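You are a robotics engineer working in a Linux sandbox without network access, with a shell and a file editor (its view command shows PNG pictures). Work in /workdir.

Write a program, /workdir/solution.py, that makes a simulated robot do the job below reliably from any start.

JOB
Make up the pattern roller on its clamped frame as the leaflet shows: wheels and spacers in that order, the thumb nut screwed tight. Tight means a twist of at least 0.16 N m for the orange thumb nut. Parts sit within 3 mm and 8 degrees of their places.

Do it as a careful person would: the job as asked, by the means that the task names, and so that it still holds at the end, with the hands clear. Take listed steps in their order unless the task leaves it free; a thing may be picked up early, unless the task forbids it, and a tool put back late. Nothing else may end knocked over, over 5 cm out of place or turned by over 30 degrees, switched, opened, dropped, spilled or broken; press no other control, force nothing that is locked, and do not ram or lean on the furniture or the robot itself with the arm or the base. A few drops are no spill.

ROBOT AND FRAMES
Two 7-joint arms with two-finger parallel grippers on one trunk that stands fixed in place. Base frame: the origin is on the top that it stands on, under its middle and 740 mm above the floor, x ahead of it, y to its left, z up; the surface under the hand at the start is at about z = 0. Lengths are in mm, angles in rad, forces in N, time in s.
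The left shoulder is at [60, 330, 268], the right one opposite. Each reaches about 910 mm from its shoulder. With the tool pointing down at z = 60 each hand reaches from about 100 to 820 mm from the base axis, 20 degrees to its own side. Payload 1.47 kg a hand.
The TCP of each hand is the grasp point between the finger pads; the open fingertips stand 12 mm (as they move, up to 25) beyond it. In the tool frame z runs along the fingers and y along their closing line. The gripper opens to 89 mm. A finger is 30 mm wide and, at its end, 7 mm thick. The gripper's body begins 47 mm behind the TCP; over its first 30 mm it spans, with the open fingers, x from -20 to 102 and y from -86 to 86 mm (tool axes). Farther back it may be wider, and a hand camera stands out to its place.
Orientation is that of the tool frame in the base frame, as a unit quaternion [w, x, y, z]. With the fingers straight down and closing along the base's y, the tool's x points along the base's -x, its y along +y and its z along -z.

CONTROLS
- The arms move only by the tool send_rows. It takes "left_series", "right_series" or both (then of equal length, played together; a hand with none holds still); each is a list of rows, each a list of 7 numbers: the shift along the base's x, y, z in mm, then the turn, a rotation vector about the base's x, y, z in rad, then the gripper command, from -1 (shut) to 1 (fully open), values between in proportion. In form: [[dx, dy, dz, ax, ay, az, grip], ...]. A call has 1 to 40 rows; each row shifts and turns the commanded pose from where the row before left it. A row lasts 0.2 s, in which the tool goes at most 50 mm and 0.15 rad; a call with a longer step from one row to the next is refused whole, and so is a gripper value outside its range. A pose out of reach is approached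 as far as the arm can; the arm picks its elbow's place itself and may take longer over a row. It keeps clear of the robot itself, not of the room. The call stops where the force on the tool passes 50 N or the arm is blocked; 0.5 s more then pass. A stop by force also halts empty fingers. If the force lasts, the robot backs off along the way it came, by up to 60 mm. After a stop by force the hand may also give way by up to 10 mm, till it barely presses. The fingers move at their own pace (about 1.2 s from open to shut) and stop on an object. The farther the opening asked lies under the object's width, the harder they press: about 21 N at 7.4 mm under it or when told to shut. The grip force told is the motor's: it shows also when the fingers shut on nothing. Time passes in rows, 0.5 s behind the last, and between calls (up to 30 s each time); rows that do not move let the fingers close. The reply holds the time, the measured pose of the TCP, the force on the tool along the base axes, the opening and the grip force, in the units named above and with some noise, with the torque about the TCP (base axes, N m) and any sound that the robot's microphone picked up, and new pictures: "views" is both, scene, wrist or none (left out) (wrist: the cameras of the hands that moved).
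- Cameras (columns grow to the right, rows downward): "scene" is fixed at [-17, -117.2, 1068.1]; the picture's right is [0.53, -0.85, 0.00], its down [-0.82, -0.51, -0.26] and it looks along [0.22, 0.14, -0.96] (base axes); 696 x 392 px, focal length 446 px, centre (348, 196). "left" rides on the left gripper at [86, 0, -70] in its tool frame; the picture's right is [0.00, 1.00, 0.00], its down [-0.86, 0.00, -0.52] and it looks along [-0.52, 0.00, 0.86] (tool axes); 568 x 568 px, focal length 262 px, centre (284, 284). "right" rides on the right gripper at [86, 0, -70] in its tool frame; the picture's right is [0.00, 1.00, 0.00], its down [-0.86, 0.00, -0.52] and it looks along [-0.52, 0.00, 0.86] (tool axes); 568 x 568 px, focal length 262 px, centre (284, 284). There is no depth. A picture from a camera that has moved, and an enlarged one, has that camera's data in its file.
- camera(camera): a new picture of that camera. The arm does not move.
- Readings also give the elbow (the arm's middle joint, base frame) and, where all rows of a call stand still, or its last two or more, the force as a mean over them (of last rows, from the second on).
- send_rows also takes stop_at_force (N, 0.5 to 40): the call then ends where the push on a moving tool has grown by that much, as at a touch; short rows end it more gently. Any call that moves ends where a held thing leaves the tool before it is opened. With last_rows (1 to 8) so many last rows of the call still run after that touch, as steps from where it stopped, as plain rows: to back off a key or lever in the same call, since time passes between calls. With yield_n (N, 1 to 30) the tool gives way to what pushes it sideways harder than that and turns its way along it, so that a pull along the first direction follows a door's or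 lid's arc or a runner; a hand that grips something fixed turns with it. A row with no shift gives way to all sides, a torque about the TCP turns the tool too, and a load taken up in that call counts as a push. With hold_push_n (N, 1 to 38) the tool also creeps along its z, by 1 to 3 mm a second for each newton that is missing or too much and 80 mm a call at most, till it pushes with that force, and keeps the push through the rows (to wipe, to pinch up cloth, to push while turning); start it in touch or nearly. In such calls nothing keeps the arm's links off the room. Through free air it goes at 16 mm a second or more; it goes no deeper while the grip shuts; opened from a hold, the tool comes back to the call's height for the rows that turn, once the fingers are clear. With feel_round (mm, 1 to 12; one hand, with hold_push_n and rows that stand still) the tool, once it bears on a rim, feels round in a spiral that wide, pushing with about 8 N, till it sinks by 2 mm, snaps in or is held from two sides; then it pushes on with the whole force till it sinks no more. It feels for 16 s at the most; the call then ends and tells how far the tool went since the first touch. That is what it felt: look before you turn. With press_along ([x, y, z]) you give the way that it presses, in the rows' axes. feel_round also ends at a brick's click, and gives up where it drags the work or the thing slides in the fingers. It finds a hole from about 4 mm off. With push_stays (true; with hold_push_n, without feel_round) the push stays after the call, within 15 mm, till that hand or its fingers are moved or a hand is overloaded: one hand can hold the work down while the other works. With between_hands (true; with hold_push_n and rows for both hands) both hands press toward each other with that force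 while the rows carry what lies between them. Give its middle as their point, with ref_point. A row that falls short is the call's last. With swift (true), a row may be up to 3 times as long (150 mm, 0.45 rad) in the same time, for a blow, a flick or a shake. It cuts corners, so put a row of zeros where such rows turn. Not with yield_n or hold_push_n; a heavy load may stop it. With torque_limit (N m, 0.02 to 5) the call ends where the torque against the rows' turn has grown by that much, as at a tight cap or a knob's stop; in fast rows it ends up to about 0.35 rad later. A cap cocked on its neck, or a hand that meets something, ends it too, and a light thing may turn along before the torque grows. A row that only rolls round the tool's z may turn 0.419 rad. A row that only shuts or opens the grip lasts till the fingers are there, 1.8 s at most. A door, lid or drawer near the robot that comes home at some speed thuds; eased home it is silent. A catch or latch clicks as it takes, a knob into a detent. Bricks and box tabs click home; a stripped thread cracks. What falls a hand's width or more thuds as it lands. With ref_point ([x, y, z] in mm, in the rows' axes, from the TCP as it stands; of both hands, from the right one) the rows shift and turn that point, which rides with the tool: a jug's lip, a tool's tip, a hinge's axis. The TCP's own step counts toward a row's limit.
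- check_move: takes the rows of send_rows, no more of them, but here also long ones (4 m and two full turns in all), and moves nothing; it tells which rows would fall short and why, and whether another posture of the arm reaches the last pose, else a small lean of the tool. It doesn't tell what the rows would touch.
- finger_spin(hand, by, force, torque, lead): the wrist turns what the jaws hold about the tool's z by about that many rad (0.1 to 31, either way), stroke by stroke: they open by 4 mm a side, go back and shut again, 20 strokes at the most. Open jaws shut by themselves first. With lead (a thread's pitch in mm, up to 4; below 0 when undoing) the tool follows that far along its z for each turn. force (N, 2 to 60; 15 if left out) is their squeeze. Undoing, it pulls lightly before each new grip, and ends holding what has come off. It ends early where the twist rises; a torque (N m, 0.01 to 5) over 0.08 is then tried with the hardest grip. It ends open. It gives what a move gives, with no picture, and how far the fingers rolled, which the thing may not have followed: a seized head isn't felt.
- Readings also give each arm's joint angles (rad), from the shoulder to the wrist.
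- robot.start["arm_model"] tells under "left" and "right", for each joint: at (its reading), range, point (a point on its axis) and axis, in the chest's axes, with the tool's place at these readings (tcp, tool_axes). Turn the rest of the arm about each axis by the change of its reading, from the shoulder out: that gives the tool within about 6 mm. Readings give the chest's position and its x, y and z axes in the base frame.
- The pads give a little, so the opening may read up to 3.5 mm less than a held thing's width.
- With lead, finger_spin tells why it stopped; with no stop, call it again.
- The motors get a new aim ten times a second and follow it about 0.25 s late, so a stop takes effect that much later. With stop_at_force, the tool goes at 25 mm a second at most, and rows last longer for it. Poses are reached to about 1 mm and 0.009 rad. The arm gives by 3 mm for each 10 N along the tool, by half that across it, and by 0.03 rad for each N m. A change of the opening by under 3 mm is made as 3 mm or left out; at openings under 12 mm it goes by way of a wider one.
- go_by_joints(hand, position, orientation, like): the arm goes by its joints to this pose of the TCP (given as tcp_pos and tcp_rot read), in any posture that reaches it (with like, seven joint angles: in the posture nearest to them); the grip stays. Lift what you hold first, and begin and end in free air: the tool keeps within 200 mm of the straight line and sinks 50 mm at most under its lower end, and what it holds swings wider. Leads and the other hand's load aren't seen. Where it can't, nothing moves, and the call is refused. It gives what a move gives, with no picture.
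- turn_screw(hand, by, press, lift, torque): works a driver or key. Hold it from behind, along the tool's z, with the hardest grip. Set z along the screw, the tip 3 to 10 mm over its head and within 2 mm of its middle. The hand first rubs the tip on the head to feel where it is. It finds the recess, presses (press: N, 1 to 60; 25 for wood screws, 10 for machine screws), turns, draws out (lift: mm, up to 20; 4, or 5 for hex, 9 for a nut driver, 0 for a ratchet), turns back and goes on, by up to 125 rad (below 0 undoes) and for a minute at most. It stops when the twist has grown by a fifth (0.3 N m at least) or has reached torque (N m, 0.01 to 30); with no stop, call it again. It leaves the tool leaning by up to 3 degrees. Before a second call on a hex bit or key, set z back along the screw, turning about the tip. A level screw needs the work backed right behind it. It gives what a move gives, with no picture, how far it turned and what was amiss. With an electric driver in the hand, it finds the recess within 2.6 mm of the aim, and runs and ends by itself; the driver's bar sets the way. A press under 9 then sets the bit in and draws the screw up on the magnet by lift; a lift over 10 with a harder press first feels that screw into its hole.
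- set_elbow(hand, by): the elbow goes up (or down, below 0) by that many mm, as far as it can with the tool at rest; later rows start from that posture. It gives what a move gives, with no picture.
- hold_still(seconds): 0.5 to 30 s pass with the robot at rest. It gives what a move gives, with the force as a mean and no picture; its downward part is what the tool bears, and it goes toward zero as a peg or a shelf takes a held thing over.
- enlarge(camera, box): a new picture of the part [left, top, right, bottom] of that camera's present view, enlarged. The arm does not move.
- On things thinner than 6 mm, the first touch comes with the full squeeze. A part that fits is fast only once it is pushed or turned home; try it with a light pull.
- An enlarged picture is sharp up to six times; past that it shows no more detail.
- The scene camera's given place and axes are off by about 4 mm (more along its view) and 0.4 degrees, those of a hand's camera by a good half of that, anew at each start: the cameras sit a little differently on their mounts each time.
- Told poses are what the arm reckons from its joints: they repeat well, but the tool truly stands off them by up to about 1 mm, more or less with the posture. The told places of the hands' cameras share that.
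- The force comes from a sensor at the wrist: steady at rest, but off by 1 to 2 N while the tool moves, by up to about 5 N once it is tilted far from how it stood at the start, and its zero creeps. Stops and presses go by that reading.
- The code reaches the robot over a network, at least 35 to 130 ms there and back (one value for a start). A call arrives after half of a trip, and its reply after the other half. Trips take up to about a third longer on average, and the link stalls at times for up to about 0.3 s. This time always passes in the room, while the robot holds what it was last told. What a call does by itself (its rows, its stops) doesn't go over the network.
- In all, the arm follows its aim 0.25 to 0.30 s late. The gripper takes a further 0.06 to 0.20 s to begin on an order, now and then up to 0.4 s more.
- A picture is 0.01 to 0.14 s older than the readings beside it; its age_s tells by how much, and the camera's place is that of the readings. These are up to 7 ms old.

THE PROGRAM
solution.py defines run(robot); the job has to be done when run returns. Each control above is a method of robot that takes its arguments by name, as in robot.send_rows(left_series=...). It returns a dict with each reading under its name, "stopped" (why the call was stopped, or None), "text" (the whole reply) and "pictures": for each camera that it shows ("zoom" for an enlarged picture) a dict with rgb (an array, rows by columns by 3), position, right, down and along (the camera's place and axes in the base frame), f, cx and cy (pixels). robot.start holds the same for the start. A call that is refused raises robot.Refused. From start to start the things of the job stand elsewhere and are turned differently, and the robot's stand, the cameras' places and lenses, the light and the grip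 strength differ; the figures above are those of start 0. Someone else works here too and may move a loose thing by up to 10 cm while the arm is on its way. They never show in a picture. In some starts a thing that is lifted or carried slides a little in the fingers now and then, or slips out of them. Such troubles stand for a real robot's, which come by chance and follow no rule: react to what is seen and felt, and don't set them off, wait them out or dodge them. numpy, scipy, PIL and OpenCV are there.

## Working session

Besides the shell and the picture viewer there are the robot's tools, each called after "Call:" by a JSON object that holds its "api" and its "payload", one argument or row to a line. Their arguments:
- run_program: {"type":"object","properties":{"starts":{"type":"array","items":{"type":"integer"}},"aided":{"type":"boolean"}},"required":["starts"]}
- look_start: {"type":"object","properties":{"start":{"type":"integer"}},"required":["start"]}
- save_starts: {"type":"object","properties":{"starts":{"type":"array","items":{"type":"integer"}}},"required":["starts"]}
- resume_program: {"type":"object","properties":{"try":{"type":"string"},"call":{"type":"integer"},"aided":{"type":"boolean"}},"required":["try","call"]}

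Start 0 reads:
t: 0.0
left_tcp_pos: [320.3, 225.2, 416.3]
left_tcp_rot: [-0.001, 0.0, 1.0, 0.0]
left_force: [0.0, 0.0, 0.0]
left_ft_torque: [0.0, 0.0, 0.0]
left_gripper_width: 88.8
left_grip_force: 0.1
left_joint angles: [1.279, -0.752, -0.492, 2.016, -0.337, 1.803, -2.314]
left_elbow: [35.9, 497.3, 514.0]
right_tcp_pos: [389.4, -40.4, 332.6]
right_tcp_rot: [0.0, 0.0, 1.0, -0.001]
right_force: [0.0, 0.0, 0.0]
right_ft_torque: [0.0, 0.0, 0.0]
right_gripper_width: 88.8
right_grip_force: 0.0
right_joint angles: [0.634, -0.138, 0.082, 1.89, 0.01, 1.389, -2.428]
right_elbow: [67.0, -320.0, 565.1]
chest position: [-0.0, 0.1, 268.0]
chest axes: [[1.0, 0.0, 0.0], [0.0, 1.0, 0.0], [0.0, 0.0, 1.0]]
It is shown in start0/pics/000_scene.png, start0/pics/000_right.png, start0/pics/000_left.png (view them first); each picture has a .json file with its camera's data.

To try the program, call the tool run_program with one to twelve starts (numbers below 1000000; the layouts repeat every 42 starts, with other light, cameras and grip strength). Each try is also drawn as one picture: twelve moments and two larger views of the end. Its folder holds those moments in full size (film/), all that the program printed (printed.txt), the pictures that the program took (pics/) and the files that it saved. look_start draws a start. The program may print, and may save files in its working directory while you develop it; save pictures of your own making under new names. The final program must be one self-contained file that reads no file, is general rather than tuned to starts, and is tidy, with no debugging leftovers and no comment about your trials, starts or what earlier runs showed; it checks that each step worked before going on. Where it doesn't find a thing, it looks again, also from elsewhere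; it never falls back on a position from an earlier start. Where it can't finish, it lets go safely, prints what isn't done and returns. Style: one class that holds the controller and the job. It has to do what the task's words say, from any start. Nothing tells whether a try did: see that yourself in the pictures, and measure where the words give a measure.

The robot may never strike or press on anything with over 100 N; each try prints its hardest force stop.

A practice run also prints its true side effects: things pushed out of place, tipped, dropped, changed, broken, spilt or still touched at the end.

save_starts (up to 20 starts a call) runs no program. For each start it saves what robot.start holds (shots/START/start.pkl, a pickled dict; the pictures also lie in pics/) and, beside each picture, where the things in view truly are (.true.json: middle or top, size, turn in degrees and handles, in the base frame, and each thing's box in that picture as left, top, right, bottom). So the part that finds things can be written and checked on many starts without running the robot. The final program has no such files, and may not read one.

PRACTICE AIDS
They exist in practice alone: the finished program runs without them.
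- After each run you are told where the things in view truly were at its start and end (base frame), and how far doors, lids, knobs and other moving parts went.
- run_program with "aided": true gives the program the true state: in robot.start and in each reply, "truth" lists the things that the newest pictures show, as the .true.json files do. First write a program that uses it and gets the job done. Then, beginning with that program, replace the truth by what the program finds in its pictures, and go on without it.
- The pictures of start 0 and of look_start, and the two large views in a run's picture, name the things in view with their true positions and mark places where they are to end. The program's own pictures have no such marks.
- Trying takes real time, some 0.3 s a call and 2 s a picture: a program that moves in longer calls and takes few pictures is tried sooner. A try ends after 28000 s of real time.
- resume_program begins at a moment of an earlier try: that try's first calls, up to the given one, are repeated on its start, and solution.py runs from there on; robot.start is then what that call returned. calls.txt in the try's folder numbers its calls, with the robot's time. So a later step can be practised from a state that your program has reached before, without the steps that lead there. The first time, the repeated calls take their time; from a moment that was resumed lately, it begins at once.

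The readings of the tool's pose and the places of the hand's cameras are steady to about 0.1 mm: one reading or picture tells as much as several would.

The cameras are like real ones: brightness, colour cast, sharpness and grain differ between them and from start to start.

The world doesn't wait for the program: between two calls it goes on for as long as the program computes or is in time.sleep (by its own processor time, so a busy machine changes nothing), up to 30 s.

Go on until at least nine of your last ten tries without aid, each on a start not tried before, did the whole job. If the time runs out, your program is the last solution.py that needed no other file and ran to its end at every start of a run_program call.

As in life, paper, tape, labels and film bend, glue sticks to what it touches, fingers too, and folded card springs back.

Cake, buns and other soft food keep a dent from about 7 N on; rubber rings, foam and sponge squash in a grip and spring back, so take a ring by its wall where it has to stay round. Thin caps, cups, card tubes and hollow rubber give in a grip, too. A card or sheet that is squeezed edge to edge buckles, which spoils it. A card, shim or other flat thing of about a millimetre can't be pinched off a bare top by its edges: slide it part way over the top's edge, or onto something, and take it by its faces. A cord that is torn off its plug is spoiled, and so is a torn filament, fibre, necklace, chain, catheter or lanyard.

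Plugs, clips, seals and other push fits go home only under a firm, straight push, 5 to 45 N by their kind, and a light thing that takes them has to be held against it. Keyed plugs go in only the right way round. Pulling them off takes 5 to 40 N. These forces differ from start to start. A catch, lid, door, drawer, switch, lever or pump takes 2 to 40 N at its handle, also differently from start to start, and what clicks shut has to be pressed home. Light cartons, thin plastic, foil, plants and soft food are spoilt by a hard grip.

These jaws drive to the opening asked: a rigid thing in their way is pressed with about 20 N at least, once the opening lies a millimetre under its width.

```bash
cd /workdir; ls -laR . | head -50; cat start0/pics/*.json; nproc; free -g; python3 -c "import cv2, scipy, numpy; print(cv2.__version__, scipy.__version__, numpy.__version__)"; python3 --version
```

```text
.:
total 16
drwxr-xr-x  4 agent agent 4096 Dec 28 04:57 .
drwxr-xr-x 22 root  root  4096 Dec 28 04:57 ..
drwxr-xr-x  2 agent agent 4096 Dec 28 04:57 pics
drwxr-xr-x  3 agent agent 4096 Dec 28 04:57 start0

./pics:
total 8
drwxr-xr-x 2 agent agent 4096 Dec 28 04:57 .
drwxr-xr-x 4 agent agent 4096 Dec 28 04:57 ..

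./start0:
total 12
drwxr-xr-x 3 agent agent 4096 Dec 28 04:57 .
drwxr-xr-x 4 agent agent 4096 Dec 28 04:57 ..
drwxr-xr-x 2 agent agent 4096 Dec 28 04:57 pics

./start0/pics:
total 1096
drwxr-xr-x 2 agent agent   4096 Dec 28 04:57 .
drwxr-xr-x 3 agent agent   4096 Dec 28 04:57 ..
-rw-r--r-- 1 agent agent    190 Jan  1  1970 000_left.json
-rw-r--r-- 1 agent agent 354282 Jan  1  1970 000_left.png
-rw-r--r-- 1 agent agent    193 Jan  1  1970 000_right.json
-rw-r--r-- 1 agent agent 400922 Jan  1  1970 000_right.png
-rw-r--r-- 1 agent agent    195 Jan  1  1970 000_scene.json
-rw-r--r-- 1 agent agent 342196 Jan  1  1970 000_scene.png
{"position": [234.8, 224.6, 486.3], "right": [-0.0019, 1.0, -0.0008], "down": [0.857, 0.002, 0.5152], "along": [0.5152, 0.0003, -0.857], "f": 261.8, "cx": 284.0, "cy": 284.0, "age_s": 0.082}{"position": [304.1, -39.9, 403.2], "right": [-0.0007, 1.0, -0.002], "down": [0.8565, 0.0016, 0.5161], "along": [0.5161, -0.0014, -0.8565], "f": 261.8, "cx": 284.0, "cy": 284.0, "age_s": 0.073}{"position": [-17.0, -117.2, 1068.1], "right": [0.5251, -0.851, 0.0], "down": [-0.8209, -0.5065, -0.2639], "along": [0.2246, 0.1386, -0.9645], "f": 446.4, "cx": 348.0, "cy": 196.0, "age_s": 0.08}2
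               total        used        free      shared  buff/cache   available
Mem:               3           0           3           0           0           3
Swap:              0           0           0
4.12.0 1.16.1 2.3.5
Python 3.13.15
```

View /workdir/start0/pics/000_scene.png

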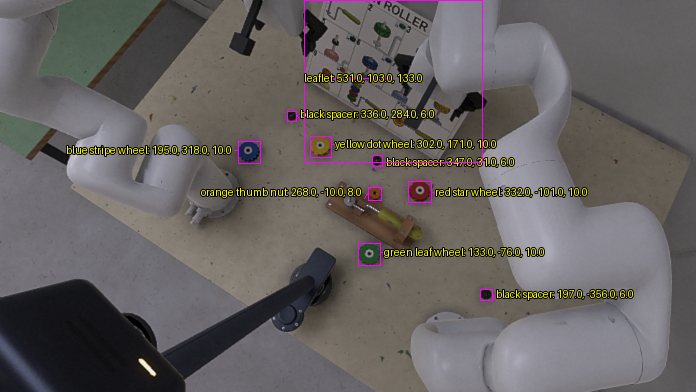

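View /workdir/start0/pics/000_right.png

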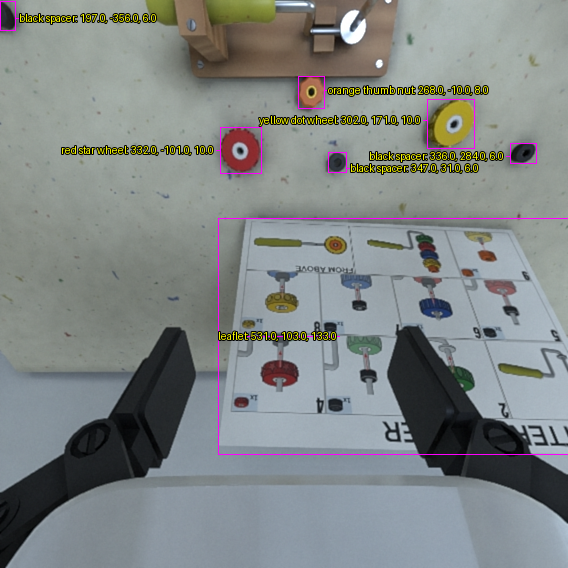

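View /workdir/start0/pics/000_left.png

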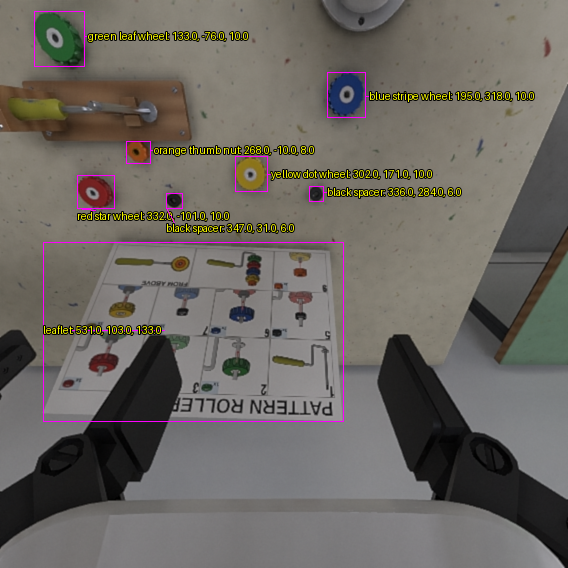

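Call:
{"api": "save_starts", "payload": {
  "starts": [0,1,2,3,4,5,6,7,8,9,10,11,12,13,14,15,16,17,18,19]
}}

```text
shots/0: start.pkl, pics/000_scene.true.json, pics/000_right.true.json, pics/000_left.true.json
shots/1: start.pkl, pics/000_scene.true.json, pics/000_right.true.json, pics/000_left.true.json
shots/2: start.pkl, pics/000_scene.true.json, pics/000_right.true.json, pics/000_left.true.json
shots/3: start.pkl, pics/000_scene.true.json, pics/000_right.true.json, pics/000_left.true.json
shots/4: start.pkl, pics/000_scene.true.json, pics/000_right.true.json, pics/000_left.true.json
shots/5: start.pkl, pics/000_scene.true.json, pics/000_right.true.json, pics/000_left.true.json
shots/6: start.pkl, pics/000_scene.true.json, pics/000_right.true.json, pics/000_left.true.json
shots/7: start.pkl, pics/000_scene.true.json, pics/000_right.true.json, pics/000_left.true.json
shots/8: start.pkl, pics/000_scene.true.json, pics/000_right.true.json, pics/000_left.true.json
shots/9: start.pkl, pics/000_scene.true.json, pics/000_right.true.json, pics/000_left.true.json
shots/10: start.pkl, pics/000_scene.true.json, pics/000_right.true.json, pics/000_left.true.json
shots/11: start.pkl, pics/000_scene.true.json, pics/000_right.true.json, pics/000_left.true.json
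shots/12: start.pkl, pics/000_scene.true.json, pics/000_right.true.json, pics/000_left.true.json
shots/13: start.pkl, pics/000_scene.true.json, pics/000_right.true.json, pics/000_left.true.json
shots/14: start.pkl, pics/000_scene.true.json, pics/000_right.true.json, pics/000_left.true.json
shots/15: start.pkl, pics/000_scene.true.json, pics/000_right.true.json, pics/000_left.true.json
shots/16: start.pkl, pics/000_scene.true.json, pics/000_right.true.json, pics/000_left.true.json
shots/17: start.pkl, pics/000_scene.true.json, pics/000_right.true.json, pics/000_left.true.json
shots/18: start.pkl, pics/000_scene.true.json, pics/000_right.true.json, pics/000_left.true.json
shots/19: start.pkl, pics/000_scene.true.json, pics/000_right.true.json, pics/000_left.true.json
```

Call:
{"api": "look_start", "payload": {
  "start": 1
}}

```text
t: 0.0
left_tcp_pos: [406.3, 455.5, 363.5]
left_tcp_rot: [0.0, 0.0, 1.0, 0.0]
left_force: [0.0, 0.0, 0.0]
left_ft_torque: [0.0, 0.0, 0.0]
left_gripper_width: 88.7
left_grip_force: 0.0
left_joint angles: [-1.131, -0.464, 0.593, 2.007, 0.255, 1.529, 2.543]
left_elbow: [47.1, 234.0, 550.0]
right_tcp_pos: [385.0, 73.2, 357.9]
right_tcp_rot: [-0.001, 0.001, 1.0, 0.0]
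right_force: [0.0, 0.0, 0.0]
right_ft_torque: [0.0, 0.0, 0.0]
right_gripper_width: 88.7
right_grip_force: 0.0
right_joint angles: [0.827, 0.15, 0.072, 1.487, -0.01, 1.506, -2.241]
right_elbow: [122.0, -257.1, 550.0]
chest position: [-0.1, -0.4, 268.0]
chest axes: [[1.0, 0.0, 0.0], [0.0, 1.0, 0.0], [0.0, 0.0, 1.0]]
pictures: runs/002_start1/pics/000_scene.png, runs/002_start1/pics/000_right.png, runs/002_start1/pics/000_left.png
```

```bash
cd /workdir; ls shots/0 shots/0/pics; cat shots/0/pics/000_scene.true.json; echo; cat shots/0/pics/000_right.true.json; echo; python3 -c "
import pickle
s=pickle.load(open('shots/0/start.pkl','rb'))
for k,v in s.items():
    if k=='pictures':
        for c,p in v.items(): print(c,{a:(b if a!='rgb' else b.shape) for a,b in p.items()})
    else: print(k,repr(v))
"
```

```text
shots/0:
pics
start.pkl

shots/0/pics:
000_left.json
000_left.png
000_left.true.json
000_right.json
000_right.png
000_right.true.json
000_scene.json
000_scene.png
000_scene.true.json
{"time_s": 0.0, "things": [{"name": "green leaf wheel", "centre": [133.0, -76.0, 10.0], "size": [52.0, 52.0, 20.0], "yaw": -128.0, "tilt": 0, "foot_top_z": [0.0, 20.0], "box": [358, 243, 380, 265]}, {"name": "black spacer", "centre": [336.0, 284.0, 6.0], "size": [24.0, 24.0, 12.0], "yaw": 149.0, "tilt": 0, "foot_top_z": [0.0, 12.0], "box": [287, 111, 296, 121]}, {"name": "red star wheel", "centre": [332.0, -101.0, 10.0], "size": [52.0, 52.0, 20.0], "yaw": -168.0, "tilt": 0, "foot_top_z": [0.0, 20.0], "box": [408, 181, 431, 202]}, {"name": "black spacer", "centre": [347.0, 31.0, 6.0], "size": [24.0, 24.0, 12.0], "yaw": 140.0, "tilt": 0, "foot_top_z": [0.0, 12.0], "box": [372, 155, 382, 166]}, {"name": "blue stripe wheel", "centre": [195.0, 318.0, 10.0], "size": [52.0, 52.0, 20.0], "yaw":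 -33.0, "tilt": 0, "foot_top_z": [0.0, 20.0], "box": [238, 141, 260, 163]}, {"name": "black spacer", "centre": [197.0, -356.0, 6.0], "size": [24.0, 24.0, 12.0], "yaw": 20.0, "tilt": 0, "foot_top_z": [0.0, 12.0], "box": [480, 289, 492, 300]}, {"name": "yellow dot wheel", "centre": [302.0, 171.0, 10.0], "size": [52.0, 52.0, 20.0], "yaw": 24.0, "tilt": 0, "foot_top_z": [0.0, 20.0], "box": [310, 136, 331, 157]}, {"name": "orange thumb nut", "centre": [268.0, -10.0, 8.0], "size": [31.0, 31.0, 16.0], "yaw": 58.0, "tilt": 0, "foot_top_z": [0.0, 16.0], "box": [368, 187, 381, 200]}, {"name": "leaflet", "centre": [531.0, 103.0, 133.0], "size": [420.0, 193.0, 265.0], "yaw": -93.0, "tilt": 0, "foot_top_z": [0.0, 265.0], "box": [304, 0, 482, 162]}]}
{"time_s": 0.0, "things": [{"name": "green leaf wheel", "centre": [133.0, -76.0, 10.0], "size": [52.0, 52.0, 20.0], "yaw": -128.0, "tilt": 0, "foot_top_z": [0.0, 20.0]}, {"name": "black spacer", "centre": [336.0, 284.0, 6.0], "size": [24.0, 24.0, 12.0], "yaw": 149.0, "tilt": 0, "foot_top_z": [0.0, 12.0], "box": [510, 143, 536, 163]}, {"name": "red star wheel", "centre": [332.0, -101.0, 10.0], "size": [52.0, 52.0, 20.0], "yaw": -168.0, "tilt": 0, "foot_top_z": [0.0, 20.0], "box": [220, 127, 261, 173]}, {"name": "black spacer", "centre": [347.0, 31.0, 6.0], "size": [24.0, 24.0, 12.0], "yaw": 140.0, "tilt": 0, "foot_top_z": [0.0, 12.0], "box": [328, 152, 346, 172]}, {"name": "blue stripe wheel", "centre": [195.0, 318.0, 10.0], "size": [52.0, 52.0, 20.0], "yaw": -33.0, "tilt": 0, "foot_top_z": [0.0, 20.0]}, {"name": "black spacer", "centre": [197.0, -356.0, 6.0], "size": [24.0, 24.0, 12.0], "yaw": 20.0, "tilt": 0, "foot_top_z": [0.0, 12.0], "box": [0, 1, 15, 30]}, {"name": "yellow dot wheel", "centre": [302.0, 171.0, 10.0], "size": [52.0, 52.0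, 20.0], "yaw": 24.0, "tilt": 0, "foot_top_z": [0.0, 20.0], "box": [427, 99, 474, 148]}, {"name": "orange thumb nut", "centre": [268.0, -10.0, 8.0], "size": [31.0, 31.0, 16.0], "yaw": 58.0, "tilt": 0, "foot_top_z": [0.0, 16.0], "box": [298, 76, 324, 108]}, {"name": "leaflet", "centre": [531.0, 103.0, 133.0], "size": [420.0, 193.0, 265.0], "yaw": -93.0, "tilt": 0, "foot_top_z": [0.0, 265.0], "box": [218, 218, 568, 454]}]}
stopped None
text 't: 0.0\nleft_tcp_pos: [320.3, 225.2, 416.3]\nleft_tcp_rot: [-0.001, 0.0, 1.0, 0.0]\nleft_force: [0.0, 0.0, 0.0]\nleft_ft_torque: [0.0, 0.0, 0.0]\nleft_gripper_width: 88.8\nleft_grip_force: 0.1\nleft_joint angles: [1.279, -0.752, -0.492, 2.016, -0.337, 1.803, -2.314]\nleft_elbow: [35.9, 497.3, 514.0]\nright_tcp_pos: [389.4, -40.4, 332.6]\nright_tcp_rot: [0.0, 0.0, 1.0, -0.001]\nright_force: [0.0, 0.0, 0.0]\nright_ft_torque: [0.0, 0.0, 0.0]\nright_gripper_width: 88.8\nright_grip_force: 0.0\nright_joint angles: [0.634, -0.138, 0.082, 1.89, 0.01, 1.389, -2.428]\nright_elbow: [67.0, -320.0, 565.1]\nchest position: [-0.0, 0.1, 268.0]\nchest axes: [[1.0, 0.0, 0.0], [0.0, 1.0, 0.0], [0.0, 0.0, 1.0]]'
t 0.0
left_tcp_pos [320.3, 225.2, 416.3]
left_tcp_rot [-0.001, 0.0, 1.0, 0.0]
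left_force [0.0, 0.0, 0.0]
left_ft_torque [0.0, 0.0, 0.0]
left_gripper_width 88.8
left_grip_force 0.1
left_joint angles [1.279, -0.752, -0.492, 2.016, -0.337, 1.803, -2.314]
left_elbow [35.9, 497.3, 514.0]
right_tcp_pos [389.4, -40.4, 332.6]
right_tcp_rot [0.0, 0.0, 1.0, -0.001]
right_force [0.0, 0.0, 0.0]
right_ft_torque [0.0, 0.0, 0.0]
right_gripper_width 88.8
right_grip_force 0.0
right_joint angles [0.634, -0.138, 0.082, 1.89, 0.01, 1.389, -2.428]
right_elbow [67.0, -320.0, 565.1]
chest position [-0.0, 0.1, 268.0]
chest axes [[1.0, 0.0, 0.0], [0.0, 1.0, 0.0], [0.0, 0.0, 1.0]]
scene {'position': array([ -17. , -117.2, 1068.1]), 'right': array([ 0.5251, -0.851 ,  0.    ]), 'down': array([-0.8209, -0.5065, -0.2639]), 'along': array([ 0.2246,  0.1386, -0.9645]), 'f': 446.4, 'cx': 348.0, 'cy': 196.0, 'age_s': 0.08, 'rgb': (392, 696, 3)}
right {'position': array([304.1, -39.9, 403.2]), 'right': array([-7.e-04,  1.e+00, -2.e-03]), 'down': array([0.8565, 0.0016, 0.5161]), 'along': array([ 0.5161, -0.0014, -0.8565]), 'f': 261.8, 'cx': 284.0, 'cy': 284.0, 'age_s': 0.073, 'rgb': (568, 568, 3)}
left {'position': array([234.8, 224.6, 486.3]), 'right': array([-1.9e-03,  1.0e+00, -8.0e-04]), 'down': array([0.857 , 0.002 , 0.5152]), 'along': array([ 5.152e-01,  3.000e-04, -8.570e-01]), 'f': 261.8, 'cx': 284.0, 'cy': 284.0, 'age_s': 0.082, 'rgb': (568, 568, 3)}
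arm_model {'left': {'at': [1.2795, -0.75276, -0.49148, 2.01673, -0.33702, 1.80293, -2.31396], 'range': [[-3.05433, 3.05433], [-2.02458, 2.05949], [-3.05433, 3.05433], [-0.05236, 3.15905], [-3.05433, 3.05433], [-1.65806, 3.10669], [-3.05433, 3.05433]], 'point': [[60.0, 330.0, 0.0], [60.0, 330.0, 0.0], [2.5, 521.9, 213.9], [35.9, 496.6, 245.5], [269.3, 281.1, 395.1], [269.3, 281.1, 395.1], [320.6, 225.2, 298.1]], 'axis': [[0.0, 0.0, -1.0], [0.9579, 0.2871, 0.0], [0.1963, -0.6548, -0.7298], [0.7456, 0.5831, -0.3227], [-0.6593, 0.7162, -0.229], [0.7359, 0.6771, -0.0009], [0.0014, -0.0002, 1.0]], 'slides': [False, False, False, False, False, False, False], 'tcp': [320.4, 225.2, 148.3], 'tool_axes': [[-1.0, -0.0007, 0.0014], [-0.0007, 1.0, 0.0002], [-0.0014, 0.0002, -1.0]]}, 'right': {'at': [0.63321, -0.13718, 0.08186, 1.89002, 0.01065, 1.38911, -2.42845], 'range': [[-3.05433, 3.05433], [-2.02458, 2.05949], [-3.05433, 3.05433], [-0.05236, 3.15905], [-3.05433, 3.05433], [-1.65806, 3.10669], [-3.05433, 3.05433]], 'point': [[60.0, -330.0, 0.0], [60.0, -330.0, 0.0], [27.7, -353.7, 290.3], [67.0, -319.6, 297.4], [332.0, -89.6, 311.4], [332.0, -89.6, 311.4], [389.5, -40.0, 214.4]], 'axis': [[0.0, 0.0, 1.0], [-0.5918, 0.8061, 0.0], [-0.1102, -0.0809, 0.9906], [-0.6551, 0.7555, -0.0112], [0.7443, 0.6427, -0.1816], [-0.6536, 0.7568, -0.0007], [-0.0002, -0.001, -1.0]], 'slides': [False, False, False, False, False, False, False], 'tcp': [389.4, -40.2, 64.6], 'tool_axes': [[-1.0, 0.0007, 0.0002], [0.0007, 1.0, -0.001], [-0.0002, -0.001, -1.0]]}}
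```

Call:
{"api": "save_starts", "payload": {
  "starts": [20,21,22,23,24,25,26,27,28,29,30,31,32,33,34,35,36,37,38,39]
}}

```text
shots/20: start.pkl, pics/000_scene.true.json, pics/000_right.true.json, pics/000_left.true.json
shots/21: start.pkl, pics/000_scene.true.json, pics/000_right.true.json, pics/000_left.true.json
shots/22: start.pkl, pics/000_scene.true.json, pics/000_right.true.json, pics/000_left.true.json
shots/23: start.pkl, pics/000_scene.true.json, pics/000_right.true.json, pics/000_left.true.json
shots/24: start.pkl, pics/000_scene.true.json, pics/000_right.true.json, pics/000_left.true.json
shots/25: start.pkl, pics/000_scene.true.json, pics/000_right.true.json, pics/000_left.true.json
shots/26: start.pkl, pics/000_scene.true.json, pics/000_right.true.json, pics/000_left.true.json
shots/27: start.pkl, pics/000_scene.true.json, pics/000_right.true.json, pics/000_left.true.json
shots/28: start.pkl, pics/000_scene.true.json, pics/000_right.true.json, pics/000_left.true.json
shots/29: start.pkl, pics/000_scene.true.json, pics/000_right.true.json, pics/000_left.true.json
shots/30: start.pkl, pics/000_scene.true.json, pics/000_right.true.json, pics/000_left.true.json
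shots/31: start.pkl, pics/000_scene.true.json, pics/000_right.true.json, pics/000_left.true.json
shots/32: start.pkl, pics/000_scene.true.json, pics/000_right.true.json, pics/000_left.true.json
shots/33: start.pkl, pics/000_scene.true.json, pics/000_right.true.json, pics/000_left.true.json
shots/34: start.pkl, pics/000_scene.true.json, pics/000_right.true.json, pics/000_left.true.json
shots/35: start.pkl, pics/000_scene.true.json, pics/000_right.true.json, pics/000_left.true.json
shots/36: start.pkl, pics/000_scene.true.json, pics/000_right.true.json, pics/000_left.true.json
shots/37: start.pkl, pics/000_scene.true.json, pics/000_right.true.json, pics/000_left.true.json
shots/38: start.pkl, pics/000_scene.true.json, pics/000_right.true.json, pics/000_left.true.json
shots/39: start.pkl, pics/000_scene.true.json, pics/000_right.true.json, pics/000_left.true.json
```

Call:
{"api": "save_starts", "payload": {
  "starts": [40,41,42,43,44,45,84,85,86,126]
}}

```text
shots/40: start.pkl, pics/000_scene.true.json, pics/000_right.true.json, pics/000_left.true.json
shots/41: start.pkl, pics/000_scene.true.json, pics/000_right.true.json, pics/000_left.true.json
shots/42: start.pkl, pics/000_scene.true.json, pics/000_right.true.json, pics/000_left.true.json
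shots/43: start.pkl, pics/000_scene.true.json, pics/000_right.true.json, pics/000_left.true.json
shots/44: start.pkl, pics/000_scene.true.json, pics/000_right.true.json, pics/000_left.true.json
shots/45: start.pkl, pics/000_scene.true.json, pics/000_right.true.json, pics/000_left.true.json
shots/84: start.pkl, pics/000_scene.true.json, pics/000_right.true.json, pics/000_left.true.json
shots/85: start.pkl, pics/000_scene.true.json, pics/000_right.true.json, pics/000_left.true.json
shots/86: start.pkl, pics/000_scene.true.json, pics/000_right.true.json, pics/000_left.true.json
shots/126: start.pkl, pics/000_scene.true.json, pics/000_right.true.json, pics/000_left.true.json
```

```bash
cd /workdir; mkdir -p dev view; cat > dev/mont.py <<'E'
import pickle,sys,numpy as np,cv2
def load(s): return pickle.load(open(f'/workdir/shots/{s}/start.pkl','rb'))
if __name__=='__main__':
    cam=sys.argv[1]; out=sys.argv[2]; cols=int(sys.argv[3]); ss=[int(a) for a in sys.argv[4:]]
    ims=[]
    for s in ss:
        im=load(s)['pictures'][cam]['rgb'][:,:,::-1].copy()
        cv2.putText(im,str(s),(5,25),0,0.8,(0,255,255),2)
        ims.append(im)
    while len(ims)%cols: ims.append(ims[0]*0)
    cv2.imwrite(out,np.vstack([np.hstack(ims[i:i+cols]) for i in range(0,len(ims),cols)]))
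E
python3 dev/mont.py scene view/m1.png 3 0 1 2 3 4 5 6 7 8 9 10 11; python3 dev/mont.py right view/m2.png 3 0 1 2 3 4 5 6 7 8
```

```text
(no output)
```

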